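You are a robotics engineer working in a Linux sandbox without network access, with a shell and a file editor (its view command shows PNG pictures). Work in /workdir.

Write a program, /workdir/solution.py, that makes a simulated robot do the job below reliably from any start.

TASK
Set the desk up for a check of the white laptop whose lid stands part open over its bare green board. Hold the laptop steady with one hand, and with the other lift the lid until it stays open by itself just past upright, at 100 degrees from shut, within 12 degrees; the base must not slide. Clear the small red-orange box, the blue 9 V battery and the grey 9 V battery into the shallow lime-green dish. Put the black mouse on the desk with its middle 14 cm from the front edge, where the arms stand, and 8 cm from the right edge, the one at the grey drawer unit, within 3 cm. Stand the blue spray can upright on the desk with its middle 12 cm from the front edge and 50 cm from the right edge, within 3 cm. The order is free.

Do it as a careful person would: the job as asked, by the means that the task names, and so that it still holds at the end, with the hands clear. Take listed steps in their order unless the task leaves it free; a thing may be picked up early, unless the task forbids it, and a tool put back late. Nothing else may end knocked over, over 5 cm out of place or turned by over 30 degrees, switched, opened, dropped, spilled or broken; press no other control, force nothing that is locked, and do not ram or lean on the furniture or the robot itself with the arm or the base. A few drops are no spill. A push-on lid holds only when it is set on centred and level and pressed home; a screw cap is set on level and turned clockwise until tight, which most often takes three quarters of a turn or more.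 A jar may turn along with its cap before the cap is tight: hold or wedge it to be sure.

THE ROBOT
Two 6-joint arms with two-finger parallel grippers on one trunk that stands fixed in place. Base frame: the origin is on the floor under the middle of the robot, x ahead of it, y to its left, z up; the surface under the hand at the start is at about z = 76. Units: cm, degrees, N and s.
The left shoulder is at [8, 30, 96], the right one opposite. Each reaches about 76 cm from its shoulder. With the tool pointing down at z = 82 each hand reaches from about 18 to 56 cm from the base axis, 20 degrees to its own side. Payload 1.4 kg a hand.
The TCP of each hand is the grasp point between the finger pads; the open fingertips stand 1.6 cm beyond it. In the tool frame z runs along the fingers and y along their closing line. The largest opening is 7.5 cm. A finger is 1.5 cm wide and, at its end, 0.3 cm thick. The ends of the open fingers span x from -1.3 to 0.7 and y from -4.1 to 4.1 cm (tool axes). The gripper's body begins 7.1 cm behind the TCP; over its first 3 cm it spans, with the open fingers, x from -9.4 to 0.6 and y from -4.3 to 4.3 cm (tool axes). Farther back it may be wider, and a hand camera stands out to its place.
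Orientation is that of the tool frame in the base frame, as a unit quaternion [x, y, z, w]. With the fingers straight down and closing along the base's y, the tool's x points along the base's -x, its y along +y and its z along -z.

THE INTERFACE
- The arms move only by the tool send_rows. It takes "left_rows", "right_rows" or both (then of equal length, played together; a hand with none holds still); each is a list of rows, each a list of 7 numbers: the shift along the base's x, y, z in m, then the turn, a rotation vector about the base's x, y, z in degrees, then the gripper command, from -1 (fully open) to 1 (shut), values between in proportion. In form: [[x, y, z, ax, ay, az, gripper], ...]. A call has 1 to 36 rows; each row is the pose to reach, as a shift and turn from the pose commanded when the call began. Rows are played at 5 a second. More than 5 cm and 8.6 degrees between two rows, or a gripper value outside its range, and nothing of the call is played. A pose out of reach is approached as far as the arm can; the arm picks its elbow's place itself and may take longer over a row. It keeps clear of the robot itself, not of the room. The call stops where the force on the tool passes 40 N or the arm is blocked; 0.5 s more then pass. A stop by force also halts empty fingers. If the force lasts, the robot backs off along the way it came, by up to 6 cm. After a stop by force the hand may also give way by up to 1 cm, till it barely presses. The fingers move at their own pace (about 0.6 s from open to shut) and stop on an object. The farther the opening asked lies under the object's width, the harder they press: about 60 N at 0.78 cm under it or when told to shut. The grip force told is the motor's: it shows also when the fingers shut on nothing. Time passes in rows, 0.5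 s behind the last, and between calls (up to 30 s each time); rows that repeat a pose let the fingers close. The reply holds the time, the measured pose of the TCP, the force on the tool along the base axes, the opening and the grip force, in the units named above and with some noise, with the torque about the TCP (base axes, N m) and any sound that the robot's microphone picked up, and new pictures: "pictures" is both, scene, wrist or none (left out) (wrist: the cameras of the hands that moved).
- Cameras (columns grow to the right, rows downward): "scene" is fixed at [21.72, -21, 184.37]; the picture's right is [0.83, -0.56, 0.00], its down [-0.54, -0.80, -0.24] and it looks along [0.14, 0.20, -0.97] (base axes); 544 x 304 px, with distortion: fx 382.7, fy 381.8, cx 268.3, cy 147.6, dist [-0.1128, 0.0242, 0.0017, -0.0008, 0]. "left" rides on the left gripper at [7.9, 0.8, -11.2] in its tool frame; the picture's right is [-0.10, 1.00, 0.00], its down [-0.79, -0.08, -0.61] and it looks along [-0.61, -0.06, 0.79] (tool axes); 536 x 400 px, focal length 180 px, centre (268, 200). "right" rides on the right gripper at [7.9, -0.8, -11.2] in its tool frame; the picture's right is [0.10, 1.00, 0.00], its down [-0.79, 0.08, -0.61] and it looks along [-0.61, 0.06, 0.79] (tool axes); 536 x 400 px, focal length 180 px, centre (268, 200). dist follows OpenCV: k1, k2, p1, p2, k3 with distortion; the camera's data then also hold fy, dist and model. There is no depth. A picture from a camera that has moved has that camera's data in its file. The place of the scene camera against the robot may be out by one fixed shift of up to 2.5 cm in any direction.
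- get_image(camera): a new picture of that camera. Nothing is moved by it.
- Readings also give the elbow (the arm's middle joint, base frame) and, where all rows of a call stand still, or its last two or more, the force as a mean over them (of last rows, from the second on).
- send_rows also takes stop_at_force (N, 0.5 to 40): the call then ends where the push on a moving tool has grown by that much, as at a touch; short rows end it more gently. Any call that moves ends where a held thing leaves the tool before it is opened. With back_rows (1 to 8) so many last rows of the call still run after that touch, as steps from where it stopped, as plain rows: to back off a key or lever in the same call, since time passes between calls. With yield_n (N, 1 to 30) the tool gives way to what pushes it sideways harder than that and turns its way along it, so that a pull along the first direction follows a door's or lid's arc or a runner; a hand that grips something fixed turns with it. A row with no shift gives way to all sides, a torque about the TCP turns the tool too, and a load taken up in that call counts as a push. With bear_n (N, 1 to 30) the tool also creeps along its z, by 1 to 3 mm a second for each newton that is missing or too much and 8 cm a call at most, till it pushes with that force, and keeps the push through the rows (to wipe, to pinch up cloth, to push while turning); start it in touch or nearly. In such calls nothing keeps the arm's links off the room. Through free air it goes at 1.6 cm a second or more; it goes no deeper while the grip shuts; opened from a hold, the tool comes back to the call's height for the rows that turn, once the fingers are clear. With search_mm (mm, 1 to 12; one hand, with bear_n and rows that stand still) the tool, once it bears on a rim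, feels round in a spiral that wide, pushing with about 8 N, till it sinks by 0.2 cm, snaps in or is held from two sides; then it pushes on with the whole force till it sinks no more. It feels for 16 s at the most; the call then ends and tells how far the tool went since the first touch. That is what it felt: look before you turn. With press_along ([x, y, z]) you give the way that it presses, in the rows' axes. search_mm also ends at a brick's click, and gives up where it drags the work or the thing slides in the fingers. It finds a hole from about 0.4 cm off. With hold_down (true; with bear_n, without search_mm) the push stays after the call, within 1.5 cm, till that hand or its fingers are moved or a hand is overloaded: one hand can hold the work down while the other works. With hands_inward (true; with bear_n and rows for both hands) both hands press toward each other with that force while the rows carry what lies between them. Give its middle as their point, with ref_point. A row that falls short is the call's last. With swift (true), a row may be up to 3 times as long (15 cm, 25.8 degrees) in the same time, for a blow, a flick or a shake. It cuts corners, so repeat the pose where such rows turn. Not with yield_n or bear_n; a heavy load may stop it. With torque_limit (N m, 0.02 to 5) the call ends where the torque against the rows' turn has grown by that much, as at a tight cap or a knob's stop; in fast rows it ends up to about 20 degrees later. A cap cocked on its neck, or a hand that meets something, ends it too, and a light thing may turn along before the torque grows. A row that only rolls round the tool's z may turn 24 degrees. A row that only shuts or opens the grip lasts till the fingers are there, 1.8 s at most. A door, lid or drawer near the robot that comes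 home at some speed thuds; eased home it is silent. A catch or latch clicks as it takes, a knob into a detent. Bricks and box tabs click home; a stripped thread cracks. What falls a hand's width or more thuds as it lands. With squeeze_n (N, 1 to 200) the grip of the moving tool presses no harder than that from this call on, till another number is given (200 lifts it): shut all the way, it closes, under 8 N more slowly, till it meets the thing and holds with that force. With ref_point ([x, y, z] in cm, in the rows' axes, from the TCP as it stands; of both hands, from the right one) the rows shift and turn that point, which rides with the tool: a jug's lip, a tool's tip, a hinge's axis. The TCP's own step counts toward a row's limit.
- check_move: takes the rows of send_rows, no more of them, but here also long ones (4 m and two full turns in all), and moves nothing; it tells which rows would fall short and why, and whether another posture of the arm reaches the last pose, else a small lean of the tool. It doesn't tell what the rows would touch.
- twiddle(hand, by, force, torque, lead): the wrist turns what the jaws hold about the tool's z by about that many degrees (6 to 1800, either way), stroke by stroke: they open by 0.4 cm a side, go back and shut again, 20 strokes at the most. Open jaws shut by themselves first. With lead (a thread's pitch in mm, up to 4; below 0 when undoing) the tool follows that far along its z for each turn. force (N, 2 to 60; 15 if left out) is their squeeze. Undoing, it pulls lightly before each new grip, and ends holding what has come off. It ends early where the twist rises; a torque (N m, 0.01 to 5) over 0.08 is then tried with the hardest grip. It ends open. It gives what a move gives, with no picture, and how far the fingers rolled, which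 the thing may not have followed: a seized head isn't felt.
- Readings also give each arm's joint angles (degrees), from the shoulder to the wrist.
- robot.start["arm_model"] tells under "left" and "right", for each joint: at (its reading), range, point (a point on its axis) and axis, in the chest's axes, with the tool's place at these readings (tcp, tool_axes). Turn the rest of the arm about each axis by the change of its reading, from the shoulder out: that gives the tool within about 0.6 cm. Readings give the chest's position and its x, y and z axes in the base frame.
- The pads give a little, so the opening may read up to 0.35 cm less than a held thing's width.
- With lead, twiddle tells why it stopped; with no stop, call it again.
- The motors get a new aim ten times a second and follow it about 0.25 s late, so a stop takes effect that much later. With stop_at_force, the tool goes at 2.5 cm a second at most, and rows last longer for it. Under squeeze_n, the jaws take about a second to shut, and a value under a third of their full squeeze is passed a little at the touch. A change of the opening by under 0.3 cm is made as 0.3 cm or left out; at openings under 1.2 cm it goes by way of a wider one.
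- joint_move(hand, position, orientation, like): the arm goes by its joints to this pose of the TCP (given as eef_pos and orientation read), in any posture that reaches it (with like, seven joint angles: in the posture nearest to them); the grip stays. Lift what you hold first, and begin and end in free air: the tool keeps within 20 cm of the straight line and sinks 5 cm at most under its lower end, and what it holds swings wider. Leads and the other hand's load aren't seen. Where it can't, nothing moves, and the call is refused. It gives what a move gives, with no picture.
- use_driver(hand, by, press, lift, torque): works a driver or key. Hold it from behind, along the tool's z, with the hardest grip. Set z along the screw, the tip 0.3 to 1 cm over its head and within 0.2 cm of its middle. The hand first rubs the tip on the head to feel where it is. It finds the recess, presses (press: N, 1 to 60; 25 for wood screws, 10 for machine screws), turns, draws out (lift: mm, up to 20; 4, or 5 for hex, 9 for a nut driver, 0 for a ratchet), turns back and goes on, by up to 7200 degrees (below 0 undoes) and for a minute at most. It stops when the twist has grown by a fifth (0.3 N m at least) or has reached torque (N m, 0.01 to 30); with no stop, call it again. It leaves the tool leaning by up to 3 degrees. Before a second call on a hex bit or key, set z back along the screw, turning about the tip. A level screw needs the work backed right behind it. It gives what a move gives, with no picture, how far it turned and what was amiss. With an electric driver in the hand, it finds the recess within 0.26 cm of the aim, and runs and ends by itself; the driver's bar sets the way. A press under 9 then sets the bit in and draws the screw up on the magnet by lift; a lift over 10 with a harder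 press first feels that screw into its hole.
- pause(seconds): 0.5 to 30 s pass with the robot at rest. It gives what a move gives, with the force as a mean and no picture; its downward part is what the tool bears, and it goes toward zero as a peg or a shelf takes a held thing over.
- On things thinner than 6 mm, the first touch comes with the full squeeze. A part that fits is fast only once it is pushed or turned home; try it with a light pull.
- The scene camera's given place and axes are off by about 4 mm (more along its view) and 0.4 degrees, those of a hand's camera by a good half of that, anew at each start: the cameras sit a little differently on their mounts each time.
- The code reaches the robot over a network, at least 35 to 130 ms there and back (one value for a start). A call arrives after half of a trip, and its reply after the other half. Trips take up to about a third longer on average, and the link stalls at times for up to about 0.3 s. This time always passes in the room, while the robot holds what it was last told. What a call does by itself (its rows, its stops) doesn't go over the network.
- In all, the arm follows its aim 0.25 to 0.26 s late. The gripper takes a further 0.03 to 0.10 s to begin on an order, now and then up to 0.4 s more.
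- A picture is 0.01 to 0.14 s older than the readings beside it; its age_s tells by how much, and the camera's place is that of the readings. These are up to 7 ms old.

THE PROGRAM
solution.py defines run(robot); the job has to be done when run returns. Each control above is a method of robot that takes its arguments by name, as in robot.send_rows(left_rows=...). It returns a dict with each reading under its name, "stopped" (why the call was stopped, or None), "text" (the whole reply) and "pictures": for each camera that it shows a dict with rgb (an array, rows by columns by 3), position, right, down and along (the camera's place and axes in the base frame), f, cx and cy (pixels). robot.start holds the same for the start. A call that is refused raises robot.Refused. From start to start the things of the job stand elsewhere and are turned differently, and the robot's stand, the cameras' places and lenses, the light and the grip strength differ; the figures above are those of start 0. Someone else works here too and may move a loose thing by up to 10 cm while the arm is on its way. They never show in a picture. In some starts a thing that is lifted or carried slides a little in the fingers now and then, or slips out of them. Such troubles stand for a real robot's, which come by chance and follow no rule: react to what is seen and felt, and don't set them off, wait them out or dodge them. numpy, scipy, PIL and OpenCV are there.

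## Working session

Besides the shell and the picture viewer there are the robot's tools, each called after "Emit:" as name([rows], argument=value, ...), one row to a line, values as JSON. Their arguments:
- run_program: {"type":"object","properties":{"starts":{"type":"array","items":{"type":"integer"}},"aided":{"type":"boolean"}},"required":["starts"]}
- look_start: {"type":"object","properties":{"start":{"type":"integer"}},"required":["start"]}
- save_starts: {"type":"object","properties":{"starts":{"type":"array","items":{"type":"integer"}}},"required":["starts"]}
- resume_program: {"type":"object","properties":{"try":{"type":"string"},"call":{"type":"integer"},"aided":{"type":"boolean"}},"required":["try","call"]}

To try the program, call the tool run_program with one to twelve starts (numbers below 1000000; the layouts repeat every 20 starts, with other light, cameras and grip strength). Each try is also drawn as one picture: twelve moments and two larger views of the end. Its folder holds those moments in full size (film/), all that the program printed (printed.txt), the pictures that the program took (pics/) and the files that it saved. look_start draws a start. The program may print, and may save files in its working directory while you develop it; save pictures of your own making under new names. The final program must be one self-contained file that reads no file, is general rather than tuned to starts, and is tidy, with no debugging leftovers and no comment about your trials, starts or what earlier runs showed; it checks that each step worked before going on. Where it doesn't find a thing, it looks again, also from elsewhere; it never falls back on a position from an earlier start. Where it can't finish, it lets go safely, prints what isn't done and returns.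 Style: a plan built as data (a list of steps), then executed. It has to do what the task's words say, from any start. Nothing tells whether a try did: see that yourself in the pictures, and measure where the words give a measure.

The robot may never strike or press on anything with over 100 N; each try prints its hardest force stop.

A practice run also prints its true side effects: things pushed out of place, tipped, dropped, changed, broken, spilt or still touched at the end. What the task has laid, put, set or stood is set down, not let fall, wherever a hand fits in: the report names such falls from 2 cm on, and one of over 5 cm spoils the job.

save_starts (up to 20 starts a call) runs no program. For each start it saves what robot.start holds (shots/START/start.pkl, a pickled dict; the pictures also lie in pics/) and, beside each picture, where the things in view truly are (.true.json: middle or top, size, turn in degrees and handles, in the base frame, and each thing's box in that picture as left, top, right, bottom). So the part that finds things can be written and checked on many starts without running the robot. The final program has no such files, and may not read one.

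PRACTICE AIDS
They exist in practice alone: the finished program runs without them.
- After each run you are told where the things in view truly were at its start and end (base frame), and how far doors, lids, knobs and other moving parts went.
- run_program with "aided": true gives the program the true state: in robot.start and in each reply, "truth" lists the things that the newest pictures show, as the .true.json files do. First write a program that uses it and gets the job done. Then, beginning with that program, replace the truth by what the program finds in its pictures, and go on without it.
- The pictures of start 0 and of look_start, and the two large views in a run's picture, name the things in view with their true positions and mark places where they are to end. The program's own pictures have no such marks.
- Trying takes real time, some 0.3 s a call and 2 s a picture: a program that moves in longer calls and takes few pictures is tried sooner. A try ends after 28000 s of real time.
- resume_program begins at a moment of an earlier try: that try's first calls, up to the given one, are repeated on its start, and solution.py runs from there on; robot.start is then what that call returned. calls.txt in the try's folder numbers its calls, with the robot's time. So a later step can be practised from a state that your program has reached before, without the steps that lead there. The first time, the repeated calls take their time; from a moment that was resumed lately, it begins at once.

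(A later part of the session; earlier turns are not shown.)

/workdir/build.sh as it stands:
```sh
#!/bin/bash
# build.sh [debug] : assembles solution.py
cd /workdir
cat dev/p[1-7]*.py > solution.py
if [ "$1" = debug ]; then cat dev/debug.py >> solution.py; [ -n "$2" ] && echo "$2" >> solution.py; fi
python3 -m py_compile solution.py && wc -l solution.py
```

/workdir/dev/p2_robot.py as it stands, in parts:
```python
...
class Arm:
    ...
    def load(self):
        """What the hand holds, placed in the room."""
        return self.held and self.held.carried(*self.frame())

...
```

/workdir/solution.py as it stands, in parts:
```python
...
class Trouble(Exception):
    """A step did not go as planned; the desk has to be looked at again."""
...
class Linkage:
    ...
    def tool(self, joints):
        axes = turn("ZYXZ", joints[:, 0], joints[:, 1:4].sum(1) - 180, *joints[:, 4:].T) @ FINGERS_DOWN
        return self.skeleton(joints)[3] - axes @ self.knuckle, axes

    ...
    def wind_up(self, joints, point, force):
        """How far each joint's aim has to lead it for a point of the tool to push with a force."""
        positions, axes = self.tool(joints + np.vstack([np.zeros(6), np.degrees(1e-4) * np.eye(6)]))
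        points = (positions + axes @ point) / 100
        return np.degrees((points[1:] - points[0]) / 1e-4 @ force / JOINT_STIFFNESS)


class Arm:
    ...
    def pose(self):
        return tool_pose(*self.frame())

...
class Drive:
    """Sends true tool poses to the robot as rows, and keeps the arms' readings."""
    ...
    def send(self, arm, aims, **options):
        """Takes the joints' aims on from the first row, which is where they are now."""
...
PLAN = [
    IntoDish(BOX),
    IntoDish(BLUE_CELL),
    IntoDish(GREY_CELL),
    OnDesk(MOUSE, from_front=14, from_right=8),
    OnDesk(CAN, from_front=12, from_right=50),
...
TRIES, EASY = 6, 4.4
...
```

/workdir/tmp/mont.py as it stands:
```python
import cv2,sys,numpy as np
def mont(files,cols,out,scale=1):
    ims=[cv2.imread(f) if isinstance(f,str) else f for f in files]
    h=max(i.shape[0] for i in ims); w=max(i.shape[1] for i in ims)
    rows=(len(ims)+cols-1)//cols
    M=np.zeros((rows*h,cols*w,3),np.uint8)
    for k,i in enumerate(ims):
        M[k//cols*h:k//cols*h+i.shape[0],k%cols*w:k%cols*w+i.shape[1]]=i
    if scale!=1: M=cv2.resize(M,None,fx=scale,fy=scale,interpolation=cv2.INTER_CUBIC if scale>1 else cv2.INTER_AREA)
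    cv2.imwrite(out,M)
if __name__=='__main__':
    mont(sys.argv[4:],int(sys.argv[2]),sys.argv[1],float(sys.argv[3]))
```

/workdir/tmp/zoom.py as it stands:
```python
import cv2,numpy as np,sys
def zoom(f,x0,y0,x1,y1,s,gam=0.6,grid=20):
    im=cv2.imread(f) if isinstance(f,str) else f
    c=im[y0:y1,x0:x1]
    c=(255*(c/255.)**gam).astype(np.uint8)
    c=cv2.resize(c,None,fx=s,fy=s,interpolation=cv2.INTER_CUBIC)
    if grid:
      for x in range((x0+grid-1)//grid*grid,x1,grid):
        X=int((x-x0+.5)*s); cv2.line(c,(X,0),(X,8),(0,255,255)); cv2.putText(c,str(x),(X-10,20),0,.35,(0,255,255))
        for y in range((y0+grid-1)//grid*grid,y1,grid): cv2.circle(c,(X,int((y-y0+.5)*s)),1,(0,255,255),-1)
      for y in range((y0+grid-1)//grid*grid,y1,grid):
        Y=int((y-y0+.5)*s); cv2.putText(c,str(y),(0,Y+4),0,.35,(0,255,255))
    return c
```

```bash
cd /workdir; ls runs; cat tmp/calls.py; cat tmp/rp.py; cat dev/x_lid2.py; for s in 1 2 3 14; do echo == $s; grep -n -B3 -A3 "STOPPED" runs/012_start$s/debug.txt | head -24 | cut -c1-260; done
```

```text
002_start0
003_start0
004_start0
005_start0
006_start1
006_start2
006_start3
006_start4
006_start5
006_start6
008_start0
009_start0
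009_start1
009_start2
009_start3
010_start3
011_start1
012_start1
012_start14
012_start2
012_start3
from rp import *
run,a,b=sys.argv[1],int(sys.argv[2]),int(sys.argv[3]); L,S=replay(run); st=L[0][2]; ims=[]
for i in range(a,b+1):
    n,kw,r=L[i]
    if n=='send_rows':
        s='left' if 'left_rows' in kw else 'right'; arm=Arm(s,st); arm.read(r); R=np.array(kw[s+'_rows'])
        print(i,s[0],f't={r["clock"]}',len(R),'d',(R[-1,:3]*100).round(1),'pose',arm.pose().round(1),'F',arm.force,'w',arm.opening,'J',r[s+'_joint angles'] if len(sys.argv)>4 else '',(r['stopped'] or '')[:60])
    else:
        for c,p in r['pictures'].items(): im=p['rgb'][...,::-1].copy(); cv2.putText(im,f'{i} {c}',(5,20),0,.6,(0,255,255),2); ims.append(im)
if ims: mont(ims,min(3,len(ims)),'a.png')
from ds import *
from mont import mont
from zoom import zoom
def replay(run):
    f=glob.glob(f'/workdir/runs/{run}*/log.pkl')[0]; return pickle.load(open(f,'rb'))
def snap(L,S,call,k=0):
    s=[x for x in S if x['call']==call][k]
    pics=[(i,c,p) for i,(n,kw,r) in enumerate(L[:call+1]) if n=='get_image' for c,p in r['pictures'].items()][-len(s['views']):]
    V=[]
    for (i,c,p),(pos,ax,hid) in zip(pics,s['views']):
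        v=View(p); v.position,v.axes=pos,ax; v.hidden=np.unpackbits(hid)[:v.light.size].reshape(v.light.shape)>0; v.rgb=p['rgb']; v.cam=c; v.call=i; v.truth=L[i][2].get('truth'); v.judge_colours(); V.append(v)
    desk=Desk(*s['desk'])
    for v in V: v.plain=v.outline([desk.top().vertices()])&~v.outline([z.vertices() for z in desk.furniture()],1)
    T={n:Thing(n,*x) for n,x in s['things'].items()}
    return V,desk,T,s['wanted']
def crop(v,point,things=(),img=None,size=14,out=300):
    u=v.project(np.array(point,float)); r=int(size*v.focal[0]/np.linalg.norm(point-v.position)/2)+4; s=out/2/r
    M=np.array([[s,0,out/2-s*u[0]],[0,s,out/2-s*u[1]]])
    im=v.rgb[...,::-1] if img is None else np.uint8(np.dstack([img]*3)*255)
    im=cv2.warpAffine(np.ascontiguousarray(im),M,(out,out),flags=cv2.INTER_CUBIC if img is None else cv2.INTER_NEAREST)
    for t in things:
        for h in t.hulls(): cv2.polylines(im,[cv2.convexHull(np.int32((v.project(h)@M[:,:2].T+M[:,2])*4))],True,(255,255,0),1,shift=2)
    return im
def rates(f,t):
    whole,wider=(f.sums(t,m)[...,0] for m in(0.,1.)); body,judged,marked,_=whole.sum(0)+1e-3; ring=(wider-whole).sum(0)+1e-3
    return f'mid {t.middle} yaw {t.yaw:.0f} up {t.upright} rate {np.array(f.rate(t))} body {body/judged:.2f} apart {(ring[1]-ring[0])/(ring[1]+.3*(ring[3]-ring[1])):.2f} mark {marked/judged:.2f}'

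_move=Drive.move
def _m(self,arm,way,step=3.0,within=None):
    if step==0.7:
        for k in range(1,len(way),1):
            self.follow(arm,[way[k]],step); r=SPY.log[-1][2]
            t=[x for x in r['truth'] if x['name']=='opened laptop']; l=[x for x in r['truth'] if x['name']=='laptop lid']
            h=self.other(arm)
            print('END arc',k,(arm.pose()-way[k]).round(1)[[0,1,2,4]],arm.force,'H',h.pose()[:3].round(1),h.force,t and (t[0]['centre'][:2],t[0]['yaw']),l and [v for k_,v in l[0].items() if k_ in('value','at','turned','angle','joint')])
            if k in(1,6,11): SPY.get_image(camera='left'); SPY.get_image(camera='right')
        print(l)
    else: _move(self,arm,way,step,within)
Drive.move=_m
PLAN[:]=PLAN[-1:]; ROUNDS=TRIES_IN_A_ROW=1
== 1
220-[254 t=395.2] look 1   0.1s
221-[256 t=397.6] look 1   0.1s
222-[259 t=402.0]   lower left [ 53.7  -5.5  78.5  55.9   0.  -28. ] from [-0.07  0.04] miss [ 0.08 -0.08  0.09  0.13 -0.02 -0.31] calls 1 F [-3.2  2.1  1.9]
223:   STOPPED 260 stopped in row 9 (left hand): the arm was blocked; the commanded pose is now the measured one
224-[260 t=405.0]   lean [ 54.   -5.6  78.2  56.1  -0.1 -28.4] [-0.4  1.8  2. ]
225-Trouble: the press was stopped
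226-[265 t=414.9]   align [-1.49  1.64 -0.46 -0.01 -0.87  0.25]
--
232-[269 t=426.0] look 1   0.1s
233-[271 t=428.4] look 1   0.1s
234-[274 t=432.5]   lower left [ 53.7  -5.5  78.5  55.9   0.  -28. ] from [ 0.08 -0.18] miss [ 0.07 -0.08  0.02 -0.02  0.   -0.13] calls 2 F [ 1.1 -1.1  1.5]
235:   STOPPED 275 stopped in row 9 (left hand): the arm was blocked (hand on something outside); the commanded pose is now the measured one
236-[275 t=435.4]   lean [ 54.   -5.5  78.2  56.5  -0.2 -28.2] [1.1 0.2 1.3]
237-Trouble: the press was stopped
238-[280 t=445.3]   align [-1.57  1.63 -0.41  0.04 -0.93  0.33]
--
244-[284 t=456.2] look 1   0.1s
245-[288 t=460.7] look 1   0.1s
246-[291 t=465.0]   lower left [ 53.7  -5.5  78.5  55.9   0.  -28. ] from [-0.22  0.05] miss [ 0.08  0.09  0.06  0.27  0.06 -0.18] calls 1 F [-0.3 -0.1  2.5]
247:   STOPPED 292 stopped in row 9 (left hand): the arm was blocked (hand on something outside); the commanded pose is now the measured one
248-[292 t=468.0]   lean [ 54.   -5.5  78.1  56.6  -0.3 -28.4] [-0.8  0.1  3. ]
249-Trouble: the press was stopped
250-[297 t=477.9]   align [-1.49  1.58 -0.34  0.01 -0.87  0.34]
--
== 2
150-[194 t=272.7] look 1   0.1s
151-[196 t=274.9] look 1   0.1s
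152-[198 t=277.8]   lower left [ 53.9  -4.5  78.5  56.8   0.  -28. ] from [0.05 0.08] miss [ 0.08 -0.18 -0.06 -0.2  -0.18 -0.23] calls 1 F [-1.9  0.9  2.3]
153:   STOPPED 199 stopped in row 9 (left hand): the arm was blocked (hand on something outside); the commanded pose is now the measured one
154-[199 t=280.6]   lean [ 54.   -4.8  78.4  56.5  -1.  -27.8] [-1.9  2.2  1.7]
155-Trouble: the press was stopped
156-[204 t=290.4]   align [ 0.69 -1.25  0.67 -0.23 -0.88 -0.02]
--
163-[208 t=301.2] look 1   0.1s
164-[210 t=303.4] look 1   0.1s
165-[214 t=308.5]   lower left [ 53.8  -4.5  78.5  56.7   0.  -28. ] from [ 0.03 -0.09] miss [-0.01 -0.21  0.09 -0.25  0.13 -0.25] calls 2 F [-9.   4.7  1.2]
166:   STOPPED 215 stopped in row 9 (left hand): the arm was blocked (hand on something outside); the commanded pose is now the measured one
167-[215 t=311.4]   lean [ 53.9  -4.7  78.4  56.6  -1.  -28. ] [-4.5  3.   2.5]
168-Trouble: the press was stopped
169-[220 t=321.2]   align [ 0.71 -1.14  0.66 -0.4  -0.86 -0.04]
--
175-[224 t=331.9] look 1   0.1s
176-[227 t=335.0] look 1   0.1s
177-[229 t=337.9]   lower left [ 53.8  -4.5  78.5  56.8   0.  -28. ] from [0.04 0.18] miss [ 0.12  0.08 -0.07  0.06  0.01 -0.19] calls 1 F [-7.6  5.2  2. ]
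178:   STOPPED 230 stopped in row 9 (left hand): the arm was blocked (hand on something outside); the commanded pose is now the measured one
179-[230 t=340.7]   lean [ 54.   -4.5  78.4  56.9  -0.9 -28.4] [-2.7  3.   3.1]
180-Trouble: the press was stopped
181-[235 t=350.7]   align [ 0.61 -0.93  0.61 -0.28 -0.84  0.16]
--
== 3
116-[144 t=226.0] look 1   0.1s
117-[146 t=228.1] look 1   0.1s
118-[148 t=231.3]   lower left [ 43.8  -9.8  78.5  46.9   0.  -28. ] from [-0.08 -0.15] miss [ 0.24  0.02  0.16  0.48 -0.04 -0.44] calls 1 F [ 0.2 -0.8  2.8]
119:   STOPPED 149 stopped in row 9 (left hand): the arm was blocked (hand on something outside); the commanded pose is now the measured one
120-[149 t=234.2]   lean [ 43.8 -10.1  78.6  46.8  -1.7 -28.3] [-1.8  3.5  3.6]
121-Trouble: the press was stopped
122-[154 t=243.6]   align [ 0.48 -1.59  0.59 -0.86 -0.51  0.18]
--
128-[158 t=253.9] look 1   0.1s
129-[160 t=256.0] look 1   0.1s
130-[162 t=259.2]   lower left [ 43.8  -9.8  78.5  46.9   0.  -28. ] from [-0.16 -0.04] miss [ 0.16 -0.07  0.21  0.22 -0.23 -0.48] calls 1 F [-0.3 -0.4  1.9]
131:   STOPPED 163 stopped in row 9 (left hand): the arm was blocked (hand on something outside); the commanded pose is now the measured one
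132-[163 t=262.1]   lean [ 43.7 -10.2  78.7  46.5  -2.4 -28.8] [-2.6  3.7  2.9]
133-Trouble: the press was stopped
134-[168 t=271.5]   align [ 0.54 -1.55  0.56 -0.88 -0.46  0.14]
--
140-[172 t=281.6] look 1   0.1s
141-[174 t=283.9] look 1   0.1s
142-[176 t=287.0]   lower left [ 43.8  -9.8  78.5  46.9   0.  -28. ] from [ 0.01 -0.14] miss [ 0.15 -0.03  0.22  0.12  0.01 -0.27] calls 1 F [ 0.4 -0.3  2.1]
143:   STOPPED 177 stopped in row 9 (left hand): the arm was blocked (hand on something outside); the commanded pose is now the measured one
144-[177 t=289.9]   lean [ 43.6 -10.1  78.7  46.6  -1.5 -28.7] [-1.7  4.1  4.3]
145-Trouble: the press was stopped
146-[182 t=299.3]   align [ 0.51 -1.61  0.59 -0.83 -0.56  0.16]
--
== 14
156-[194 t=285.9] look 1   0.1s
157-[196 t=288.1] look 1   0.1s
158-[198 t=291.0]   lower left [ 44.   -4.9  78.5  50.7   0.  -28. ] from [ 0.01 -0.09] miss [-0.02 -0.01 -0.06 -0.11 -0.15  0.02] calls 1 F [-0.5 -0.8  3.1]
159:   STOPPED 199 stopped in row 9 (left hand): the arm was blocked; the commanded pose is now the measured one
160-[199 t=293.9]   lean [ 43.9  -5.   78.   50.9  -0.8 -27.7] [-0.5  2.   1.8]
161-Trouble: the press was stopped
162-[204 t=303.5] look 3  | lapt 51.9,-9.5 -10 lid 55 (e 0.2,-0.2 0) | dish 26.1,4.8 -21 (e 0.3,-0.3 1) | red- 29.5,2.9 65 (e 0.3,-0.5 -2) | blue 22.4,5.8 -15 (e 0.2,-0.5 0) | grey 25.7,4.4 -12 (e 0.2,-0.5 24) | mous 30.1,-21.7 -60 (e 0.3,-0.3 4) | spra 27.8,2
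--
166-[208 t=314.1] look 1   0.1s
167-[211 t=317.5] look 1   0.1s
168-[213 t=320.3]   lower left [ 44.   -4.9  78.5  50.8   0.  -28. ] from [ 0.01 -0.12] miss [ 0.05 -0.03  0.02 -0.09  0.06 -0.07] calls 1 F [-0.1  0.3  2.3]
169:   STOPPED 214 stopped in row 9 (left hand): the arm was blocked; the commanded pose is now the measured one
170-[214 t=323.2]   lean [ 43.9  -5.   78.   50.9  -0.1 -28. ] [1.8 0.5 2.4]
171-Trouble: the press was stopped
172-[219 t=332.9]   align [-0.28  0.95  0.29 -1.24 -1.11  0.43]
--
177-[223 t=343.4] look 1   0.1s
178-[225 t=345.6] look 1   0.1s
179-[227 t=348.7]   lower left [ 44.   -4.9  78.5  50.7   0.  -28. ] from [-0.13  0.11] miss [-0.01 -0.13 -0.11 -0.18 -0.22 -0.34] calls 1 F [-1.6  0.7  1.4]
180:   STOPPED 228 stopped in row 9 (left hand): the arm was blocked; the commanded pose is now the measured one
181-[228 t=351.6]   lean [ 43.9  -5.1  78.1  50.9  -0.8 -28. ] [1.2 0.3 2.9]
182-Trouble: the press was stopped
183-[233 t=361.2] look 3  | lapt 51.9,-9.5 -10 lid 55 (e 0.3,-0.2 1) | dish 26.2,4.7 -23 (e 0.4,-0.4 -0) | red- 29.6,2.9 69 (e 0.4,-0.5 2) | blue 22.5,5.8 -32 (e 0.3,-0.5 -18) | grey 25.7,4.6 -7 (e 0.2,-0.3 28) | mous 30.1,-21.7 -63 (e 0.3,-0.3 2) | spra 27.8,
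--
```

```bash
cd /workdir/tmp; cat > m4.py <<'E'
from rp import *
for run,c in (('012_start1/',260),('012_start2/',199),('012_start3/',149),('012_start14/',199),('011_start1/',None)):
    L,S=pickle.load(open(f'/workdir/runs/{run}log.pkl','rb'))
    if c is None:
        c=[i for i,(n,kw,r) in enumerate(L) if n=='send_rows' and 'left_rows' in kw and len(kw['left_rows'])>=6 and kw['left_rows'][-1][2]<-.02]
        print(c); c=c[-1]
    n,kw,r=L[c]; R=np.array(kw['left_rows']); print(run,c,len(R),(R[-1,:3]*100).round(1),np.linalg.norm(R[-1,:3]*100).round(1),R[-1,3:6].round(1),np.linalg.norm(R[-1,3:6]).round(1))
    print(r['text'][:900])
E
python3 m4.py; grep -n "lean\|arc" /workdir/runs/011_start1/debug.txt | cut -c1-220
```

```text
012_start1/ 260 9 [-11.1   7.4 -11.4] 17.5 [18.5 22.8 -2.2] 29.4
clock: 405.0
left_eef_pos: [54.57, -4.01, 77.31]
left_orientation: [-0.461, 0.86, -0.196, 0.095]
left_wrist_force: [-0.4, 1.8, 2.0]
left_ft_torque: [-0.04, -0.07, 0.04]
left_grip_width: 0.0
left_finger_force: 26.9
left_joint angles: [30.1, 63.4, 0.0, 60.9, 30.8, 87.5, 87.0]
left_elbow: [28.11, 17.2, 107.79]
right_eef_pos: [31.84, -33.94, 100.85]
right_orientation: [-0.471, 0.843, 0.089, 0.244]
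right_wrist_force: [-0.3, -0.3, 0.0]
right_ft_torque: [0.02, 0.02, 0.01]
right_grip_width: 0.0
right_finger_force: 8.6
right_joint angles: [-17.4, -11.7, 0.0, 109.2, 69.5, 62.6, -72.6]
right_elbow: [2.79, -28.99, 121.79]
left joints allow a turn about the tool's z of: [210.0, -30.0]
chest position: [-0.02, 0.02, 95.99]
chest axes: [[1.0, 0.0001, 0.0001], [-0.0001, 1.0, 0.0], [-0.0001, 0.0, 1.0]]
stops so far: 1
stopped in row 9 (left hand): the arm was blocked; the commanded pose is now the measure
012_start2/ 199 9 [-11.6   8.1 -11.9] 18.4 [19.9 24.1 -2.5] 31.4
clock: 280.6
left_eef_pos: [53.23, -5.63, 78.85]
left_orientation: [-0.45, 0.859, -0.216, 0.117]
left_wrist_force: [-1.9, 2.2, 1.7]
left_ft_torque: [-0.11, -0.04, -0.01]
left_grip_width: 0.0
left_finger_force: 31.9
left_joint angles: [32.6, 58.3, 0.0, 68.6, 24.6, 89.4, 88.0]
left_elbow: [26.61, 16.79, 109.91]
right_eef_pos: [30.79, -35.34, 100.02]
right_orientation: [-0.481, 0.832, 0.151, 0.231]
right_wrist_force: [-0.4, -0.1, -0.6]
right_ft_torque: [0.0, -0.04, -0.02]
right_grip_width: 0.0
right_finger_force: 0.1
right_joint angles: [-23.8, -5.7, 0.0, 105.9, 77.9, 58.0, -83.3]
right_elbow: [5.41, -29.7, 122.28]
left joints allow a turn about the tool's z of: [210.0, -30.0]
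chest position: [-0.03, 0.01, 96.01]
chest axes: [[1.0, 0.0001, 0.0001], [-0.0001, 1.0, -0.0001], [-0.0001, 0.0001, 1.0]]
stops so far: 1
stopped in row 9 (left hand): the arm was blocked (hand on something outside); 
012_start3/ 149 9 [-10.1   9.9 -11. ] 17.9 [23.6 20.4 -2.8] 31.3
clock: 234.2
left_eef_pos: [43.09, -11.44, 79.56]
left_orientation: [-0.366, 0.893, -0.244, 0.102]
left_wrist_force: [-1.8, 3.5, 3.6]
left_ft_torque: [-0.06, -0.08, 0.07]
left_grip_width: 0.0
left_finger_force: 26.8
left_joint angles: [43.4, 48.7, 0.0, 86.4, 14.3, 89.2, 88.2]
left_elbow: [21.9, 15.0, 113.41]
right_eef_pos: [32.2, -33.05, 99.65]
right_orientation: [-0.458, 0.847, 0.102, 0.25]
right_wrist_force: [-0.3, 0.3, -0.1]
right_ft_torque: [0.03, 0.01, -0.01]
right_grip_width: 0.0
right_finger_force: 0.0
right_joint angles: [-16.0, -11.6, 0.0, 112.1, 65.9, 61.5, -69.4]
right_elbow: [2.8, -29.1, 121.89]
left joints allow a turn about the tool's z of: [210.0, -20.0]
chest position: [-0.01, 0.01, 95.99]
chest axes: [[1.0, 0.0001, 0.0001], [-0.0001, 1.0, -0.0001], [-0.0001, 0.0001, 1.0]]
stops so far: 1
stopped in row 9 (left hand): the arm was blocked (hand on something outside); the c
012_start14/ 199 9 [-10.1   8.4  -9.4] 16.2 [20.4 20.2 -2.2] 28.8
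clock: 293.9
left_eef_pos: [44.29, -4.48, 78.1]
left_orientation: [-0.424, 0.875, -0.221, 0.079]
left_wrist_force: [-0.5, 2.0, 1.8]
left_ft_torque: [-0.11, -0.01, -0.05]
left_grip_width: 0.0
left_finger_force: 9.6
left_joint angles: [35.9, 44.9, 0.0, 96.4, 11.8, 86.1, 88.5]
left_elbow: [22.7, 17.88, 114.69]
right_eef_pos: [30.98, -34.89, 100.81]
right_orientation: [-0.476, 0.841, 0.133, 0.22]
right_wrist_force: [0.1, 0.9, 0.3]
right_ft_torque: [0.01, -0.01, -0.02]
right_grip_width: 0.0
right_finger_force: 10.4
right_joint angles: [-21.1, -6.8, 0.0, 104.6, 77.5, 60.5, -79.0]
right_elbow: [5.01, -29.6, 122.2]
left joints allow a turn about the tool's z of: [210.0, -20.0]
chest position: [-0.01, 0.0, 96.0]
chest axes: [[1.0, 0.0, 0.0001], [0.0, 1.0, -0.0001], [-0.0001, 0.0001, 1.0]]
stops so far: 1
stopped in row 9 (left hand): the arm was blocked; the commanded pose is now the measured one
[8, 10, 15]
011_start1/ 15 9 [-4.3  3.2 -6.1] 8.1 [ 8.4  9.7 -0.1] 12.9
clock: 38.0
left_eef_pos: [54.44, -2.12, 77.6]
left_orientation: [-0.468, 0.857, -0.189, 0.1]
left_wrist_force: [-3.2, 1.7, 13.0]
left_ft_torque: [0.09, -0.16, 0.06]
left_grip_width: 0.0
left_finger_force: 9.1
left_joint angles: [28.6, 60.3, 0.0, 66.0, 29.1, 88.0, 86.3]
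left_elbow: [27.9, 18.0, 109.1]
right_eef_pos: [30.89, -35.1, 99.94]
right_orientation: [-0.469, 0.844, 0.129, 0.224]
right_wrist_force: [-1.5, 1.7, -1.0]
right_ft_torque: [-0.05, 0.02, -0.03]
right_grip_width: 0.0
right_finger_force: 0.1
right_joint angles: [-21.7, -7.6, 0.0, 107.4, 74.9, 60.4, -78.4]
right_elbow: [4.6, -29.4, 122.19]
left joints allow a turn about the tool's z of: [210.0, -30.0]
chest position: [-0.03, 0.01, 95.99]
chest axes: [[1.0, 0.0, 0.0003], [0.0, 1.0, 0.0], [-0.0003, 0.0, 1.0]]
12:[ 15 t= 38.0]   lean [ 53.9  -3.7  78.5  57.2   0.6 -28. ] [-3.2  1.7 13. ]
13:END arc 1 [-0.3  0.1 -0.5 -0.7] [-1.8  0.3 -2.5] H [53.9 -3.7 78.5] [-2.9  2.1 13.3] ([61.7, -9.3], -100.0) []
14:END arc 2 [-0.6  0.2 -1.  -2. ] [-5.3 -0.1 -0.9] H [54.  -3.7 78.5] [-2.3  1.4 13.5] ([61.8, -9.2], -100.0) []
15:END arc 3 [-0.3  0.2 -1.1 -2.4] [-5.3  0.1  0.5] H [54.  -3.8 78.5] [-2.1  2.3 13.7] ([61.9, -9.2], -99.0) []
16:END arc 4 [-0.2  0.2 -1.1 -2. ] [-8.2  0.6 -0.2] H [54.2 -3.9 78.4] [-1.   1.1 12.2] ([62.3, -9.1], -98.0) []
17:END arc 5 [-0.1  0.2 -1.  -0.9] [-8.   0.7 -0.6] H [54.2 -3.9 78.4] [-2.   1.1 12.5] ([62.3, -9.1], -98.0) []
18:END arc 6 [-0.1  0.2 -0.8 -0.8] [-6.8  0.3 -0.9] H [54.2 -3.9 78.4] [-1.9  1.3 12.4] ([62.3, -9.1], -98.0) []
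19:END arc 7 [ 0.2  0.2 -0.7 -0.6] [-7.   0.6 -0.9] H [54.2 -3.9 78.4] [-1.6  1.7 12.7] ([62.3, -9.1], -98.0) []
20:END arc 8 [ 0.6 -0.1  0.3  1. ] [-5.8 -0.1 -0.5] H [54.2 -3.9 78.4] [-0.9  1.2 13.7] ([62.3, -9.1], -98.0) []
21:END arc 9 [ 0.3 -0.1  0.3  0.8] [-8.9  0.5  0.4] H [54.2 -3.9 78.4] [-1.4  1.8 12.9] ([62.3, -9.1], -98.0) []
22:END arc 10 [ 0.3 -0.   0.3  0.9] [-3.7 -0.3  0.2] H [54.2 -3.9 78.4] [-1.9  1.7 12.2] ([62.3, -9.1], -98.0) []
23:END arc 11 [ 0.2 -0.   0.2  0.7] [-7.5 -0.6  1.5] H [54.2 -3.9 78.4] [ 0.   0.5 12.1] ([62.3, -9.1], -98.0) []
25:[ 36 t= 64.4]   lean [ 54.3  -4.   78.5  57.3   0.5 -29.1] [-0.8  0.7  8.9]
26:[ 37 t= 65.4]   lean [ 54.4  -4.   78.6  57.1   0.3 -29.4] [ 5.2 -2.4  6.9]
27:[ 38 t= 66.5]   lean [ 54.3  -4.1  78.6  57.1   0.2 -29.3] [-5.7  3.5  4.2]
28:[ 39 t= 67.5]   lean [ 54.4  -4.2  78.7  57.1   0.1 -29.7] [ 5.  -1.7  2.1]
```

```bash
cd /workdir; cat > dev/x_lid3.py <<'E'

@contextmanager
def _pr(self,arm,point,force):
    joints=arm.joints(); unit=arm.linkage.wind_up(joints,point,force/np.linalg.norm(force)); f0=0
    for f in [8]+list(range(9,25)):
        st=self.send(arm,joints+np.outer(np.r_[np.linspace(f0,f,7 if f0==0 else 3),f,f,f],unit)); f0=f
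        p,a=arm.linkage.tool(np.vstack([joints,joints+f*unit]))
        print('END press',f,'lead %.1f %.1f'%(np.linalg.norm(p[1]-p[0]),np.degrees(Rotation.from_matrix(a[1]@a[0].T).magnitude())),arm.pose().round(1),arm.force,(st or '')[:30])
        if st: break
    raise Trouble('x')
    yield
Drive.pressing=_pr
PLAN[:]=PLAN[-1:]; TRIES=1
E
./build.sh debug; cat dev/x_lid3.py >> solution.py
```

```text
1776 solution.py
```

Emit:
run_program(starts=[1], aided=true)

```text
start 1: the program ran to its end; ended at 57 s after 26 calls; force stops 0; side effects: none; picture: runs/013_start1/film.png
truly, at the start (base frame, cm): opened laptop middle [61.7, -9.3, 76.9], turned -100.0 degrees; laptop lid middle [66.1, -10.1, 85.7], turned to 55.0 degrees (shut 0.0, open 130.0); wireless mouse middle [29.7, -18.9, 77.5], turned -171.0 degrees; bare desk edge top [37.5, 41.0, 76.0], turned -90.0 degrees; small orange box middle [36.6, 13.8, 77.2], turned -135.0 degrees; green parts dish middle [34.8, 0.8, 76.9], turned -104.0 degrees; 9 V battery middle [59.3, 17.0, 78.4], turned 99.0 degrees; 9 V battery middle [47.0, -4.3, 78.4], turned -114.0 degrees; contact cleaner can middle [52.8, 27.8, 81.3], turned -30.0 degrees; spray button middle [51.6, 28.0, 87.7], slid to -0.0 (shut 0.0, open 0.2); old toothbrush middle [66.0, 25.7, 77.3], turned 37.0 degrees; touchpad bracket middle [64.8, 45.2, 76.2], turned -94.0 degrees; keyboard ribbon middle [71.8, 31.5, 77.2], its own corners [[66.8, 32.8, 76.5], [66.8, 30.4, 76.9], [76.8, 30.1, 77.0], [77.0, 32.5, 77.0]], 100% lying open; laptop fan middle [59.9, 0.2, 77.2], turned to 0.0 degrees (shut 0.0, open 360.0); woven work mat middle [77.3, 30.0, 76.1], turned -92.0 degrees; laptop top case middle [78.3, 32.9,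 76.8], turned -93.0 degrees
truly, at the end (base frame, cm): opened laptop middle [61.8, -9.3, 76.9], turned -101.0 degrees; laptop lid middle [66.2, -10.1, 85.7], turned to 54.8 degrees (shut 0.0, open 130.0); wireless mouse middle [29.7, -18.9, 77.5], turned -171.0 degrees; bare desk edge top [37.5, 41.0, 76.0], turned -90.0 degrees; small orange box middle [36.6, 13.8, 77.2], turned -135.0 degrees; green parts dish middle [34.8, 0.8, 76.9], turned -104.0 degrees; 9 V battery middle [59.3, 17.0, 78.4], turned 99.0 degrees; 9 V battery middle [47.0, -4.3, 78.4], turned -114.0 degrees; contact cleaner can middle [52.8, 27.8, 81.3], turned -30.0 degrees; spray button middle [51.6, 28.0, 87.7], slid to -0.0 (shut 0.0, open 0.2); touchpad bracket middle [64.8, 45.2, 76.2], turned -94.0 degrees; old toothbrush middle [66.0, 25.7, 77.3], turned 37.0 degrees
truly, parts that move: laptop lid turns from 0 (shut) to 130 (open) degrees: 55 at the start, 54.8 to 55 on the way, 54.8 at the end; spray button slides from 0 (shut) to 2 (open) mm: -0 at the start, -0 to -0 on the way, -0 at the end; laptop fan turns from 0 (shut) to 360 (open) degrees: 0 at the start, 0 to 0 on the way, -0 at the end; tape roll turns from 0 (shut) to 360 (open) degrees: -0 at the start, -0 to -0 on the way, -0 at the end
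END press 8 lead 7.2 11.7 [ 53.8  -5.4  78.1  56.3  -0.1 -28. ] [1.8 0.  9.1] 
END press 9 lead 8.1 13.1 [ 53.8  -5.4  78.   56.3   0.  -27.7] [ 2.   0.7 11.5] 
END press 10 lead 9.0 14.6 [ 53.7  -5.4  78.   56.4  -0.1 -27.3] [-2.3  2.4 11.9] 
END press 11 lead 9.9 16.0 [ 54.1  -5.8  78.4  56.2  -0.9 -28.6] [ 3.6 -2.2  0.6] stopped in row 5 (left hand): 
Trouble: x
NOT done: hold the laptop and lift its lid to 100 degrees
END [ 26 t= 56.7] real 53s
```

```bash
cd /workdir; cat > dev/x_lid3.py <<'E'

@contextmanager
def _pr(self,arm,point,force):
    joints=arm.joints(); unit=arm.linkage.wind_up(joints,point,force/np.linalg.norm(force)); f0=0
    def aim(f):
        p,a=arm.linkage.tool(np.vstack([joints,joints+f*unit])); rv=Rotation.from_matrix(a[1]@a[0].T).as_rotvec(degrees=True)
        rv=rv*min(1,10/(np.linalg.norm(rv)+1e-9)); A=Rotation.from_rotvec(rv,degrees=True).as_matrix()@a[0]
        return arm.linkage.joints((p[1]+a[1]@point-A@point)[None],A[None])[0]
    for f in [8]+list(range(9,25)):
        st=self.send(arm,np.array([aim(x) for x in np.r_[np.linspace(f0,f,7 if f0==0 else 3),f,f,f]])); f0=f
        p,a=arm.linkage.tool(np.vstack([joints,aim(f)]))
        print('END press',f,'lead %.1f %.1f'%(np.linalg.norm(p[1]-p[0]),np.degrees(Rotation.from_matrix(a[1]@a[0].T).magnitude())),arm.pose().round(1),arm.force,(st or '')[:30])
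        if st: break
    raise Trouble('x')
    yield
Drive.pressing=_pr
PLAN[:]=PLAN[-1:]; TRIES=1
E
./build.sh debug; cat dev/x_lid3.py >> solution.py; cat dev/x_lid.py
```

```text
1776 solution.py
def run(robot):
    robot=Spy(robot); D=Drive(robot); L,R=D.arms['left'],D.arms['right']
    def say(t,a):
        r=robot.log[-1][2]
        print(t,a.side,a.pose(),'F',a.force,'w',a.opening,r.get('stopped'),robot.truth['laptop lid']['now'],robot.truth['opened laptop']['centre'],robot.truth['opened laptop']['yaw'],robot.truth['laptop lid']['pivot'])
    try:
        t=robot.truth['opened laptop']; lap=Thing(LAPTOP,np.array(t['centre'])-[0,0,.9],turn('Z',t['yaw']+90),55)
        L.wrist_error=np.array([1.7,0,2.]); L.shift_error=np.array([0,0,-.4]); R.wrist_error=np.array([-3,0,3.]); R.shift_error=np.array([-.5,-.3,0])
        D.move(L,[np.array([36,32,97,-10,10,0.]),np.array([34,27,101,-50,8,0.])]); say('park',L)
        D.move(R,[np.array([34,-30,97,10,10,0.]),np.array([31,-26,101,45,8,0.])]); say('park',R)
        p=lap.at([-7.8,5,1.4]); az=np.degrees(np.arctan2(p[1]-30,p[0]-6))
        A=turn('ZYZ',az,-28,90)@FINGERS_DOWN
        tipA=lambda q: tool_pose(q-A@[-.2,0,1.6],A)
        D.set_jaws(L,0,squeeze_n=20)
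        h=tipA(p+[-5,2,14])
        D.move(L,[np.r_[36,20,101,h[3:]],h]); say('hover',L); robot.get_image(camera='left')
        D.move(L,[tipA(p+[-1,0,4]),tipA(p+[0,0,2])],within=.4); say('near',L); robot.get_image(camera='left')
        D.follow(L,[tipA(p+[0,0,-.3])],step=.4); say('touch',L); robot.get_image(camera='left')
        J=L.joints(); lead=L.linkage.wind_up(J,np.array([-.2,0,1.6]),np.array([0,0,-22.])); print('lead',lead)
        for k in range(4):
            D.lean(L,J,[lead*f for f in np.r_[np.linspace(k/4,(k+1)/4,3),[(k+1)/4]*2]]); say('press %d'%k,L); print(robot.log[-1][2].get('left_mean force'))
        robot.get_image(camera='left'); say('',L)
        D.set_jaws(R,0,squeeze_n=20)
        T=(-.9,0,1.5)
        tip=lambda q,y,pt,t=(0,0,1.6): np.r_[q-tool_axes([0,0,0,y,pt,0])@t,y,pt,0]
        def on(a,off=0): return lap.at(HINGE+turn('Y',a)@[-16.3,-6,-off])
        D.move(R,[np.array([34,-28,98,10,40,0.])]); robot.get_image(camera='right')
        D.move(R,[tip(on(55,2.5)+[-3,0,0],15,80,T),tip(on(55,2.5),15,80,T)],within=.4); say('ready',R); robot.get_image(camera='right')
        a0=48
        for a in(56,60,70,85,95,100):
            D.follow(R,[tip(on(b),15,80,T) for b in np.linspace(a0,a,5)[1:]],step=.7); r=robot.log[-1][2]; robot.get_image(camera='right'); say('push %d'%a,R); print(tip(on(a),15,80,T)); say('',L); a0=a
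        robot.get_image(camera='scene')
        D.move(R,[tip(on(100,5),15,80,T)]); robot.get_image(camera='right'); say('back',R)
        D.lean(L,J,[lead*f for f in np.r_[np.linspace(1,0,9),0]]); robot.get_image(camera='left');say('released',L)
        D.send(L,np.array([[0,0,.5],[0,0,1],[0,0,2],[0,0,3]]),np.zeros((4,3))); robot.get_image(camera='left'); say('up',L)
        robot.pause(seconds=20); robot.get_image(camera='scene'); say('up',L)
    finally:
        pickle.dump(robot.log,open('log.pkl','wb'))
```

Emit:
run_program(starts=[1], aided=true)

```text
start 1: the program ran to its end; ended at 52 s after 21 calls; force stops 0; side effects: none; picture: runs/014_start1/film.png
truly, at the start (base frame, cm): opened laptop middle [61.7, -9.3, 76.9], turned -100.0 degrees; laptop lid middle [66.1, -10.1, 85.7], turned to 55.0 degrees (shut 0.0, open 130.0); wireless mouse middle [29.7, -18.9, 77.5], turned -171.0 degrees; bare desk edge top [37.5, 41.0, 76.0], turned -90.0 degrees; small orange box middle [36.6, 13.8, 77.2], turned -135.0 degrees; green parts dish middle [34.8, 0.8, 76.9], turned -104.0 degrees; 9 V battery middle [59.3, 17.0, 78.4], turned 99.0 degrees; 9 V battery middle [47.0, -4.3, 78.4], turned -114.0 degrees; contact cleaner can middle [52.8, 27.8, 81.3], turned -30.0 degrees; spray button middle [51.6, 28.0, 87.7], slid to -0.0 (shut 0.0, open 0.2); old toothbrush middle [66.0, 25.7, 77.3], turned 37.0 degrees; touchpad bracket middle [64.8, 45.2, 76.2], turned -94.0 degrees; keyboard ribbon middle [71.8, 31.5, 77.2], its own corners [[66.8, 32.8, 76.5], [66.8, 30.4, 76.9], [76.8, 30.1, 77.0], [77.0, 32.5, 77.0]], 100% lying open; laptop fan middle [59.9, 0.2, 77.2], turned to 0.0 degrees (shut 0.0, open 360.0); woven work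 mat middle [77.3, 30.0, 76.1], turned -92.0 degrees; laptop top case middle [78.3, 32.9, 76.8], turned -93.0 degrees
truly, at the end (base frame, cm): opened laptop middle [61.8, -9.3, 76.9], turned -101.0 degrees; laptop lid middle [66.2, -10.1, 85.7], turned to 54.8 degrees (shut 0.0, open 130.0); wireless mouse middle [29.7, -18.9, 77.5], turned -171.0 degrees; bare desk edge top [37.5, 41.0, 76.0], turned -90.0 degrees; small orange box middle [36.6, 13.8, 77.2], turned -135.0 degrees; green parts dish middle [34.8, 0.8, 76.9], turned -104.0 degrees; 9 V battery middle [59.3, 17.0, 78.4], turned 99.0 degrees; 9 V battery middle [47.0, -4.3, 78.4], turned -114.0 degrees; contact cleaner can middle [52.8, 27.8, 81.3], turned -30.0 degrees; spray button middle [51.6, 28.0, 87.7], slid to -0.0 (shut 0.0, open 0.2); touchpad bracket middle [64.8, 45.2, 76.2], turned -94.0 degrees; old toothbrush middle [66.0, 25.7, 77.3], turned 37.0 degrees
truly, parts that move: laptop lid turns from 0 (shut) to 130 (open) degrees: 55 at the start, 54.8 to 55 on the way, 54.8 at the end; spray button slides from 0 (shut) to 2 (open) mm: -0 at the start, -0 to -0 on the way, -0 at the end; laptop fan turns from 0 (shut) to 360 (open) degrees: 0 at the start, 0 to 0 on the way, -0 at the end; tape roll turns from 0 (shut) to 360 (open) degrees: -0 at the start, -0 to -0 on the way, -0 at the end
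END press 8 lead 7.3 10.0 [ 53.8  -5.5  78.   56.5  -0.1 -29.8] [ 3.2 -0.8  8.9] 
END press 9 lead 8.2 10.0 [ 53.8  -5.4  77.9  56.7  -0.3 -30.7] [ 2.6 -1.2 10.5] 
END press 10 lead 9.1 10.0 [ 54.1  -5.8  78.3  57.2  -1.5 -33.3] [ 2.8 -0.8 -0.6] stopped in row 5 (left hand): 
Trouble: x
NOT done: hold the laptop and lift its lid to 100 degrees
END [ 21 t= 51.0] real 47s
```

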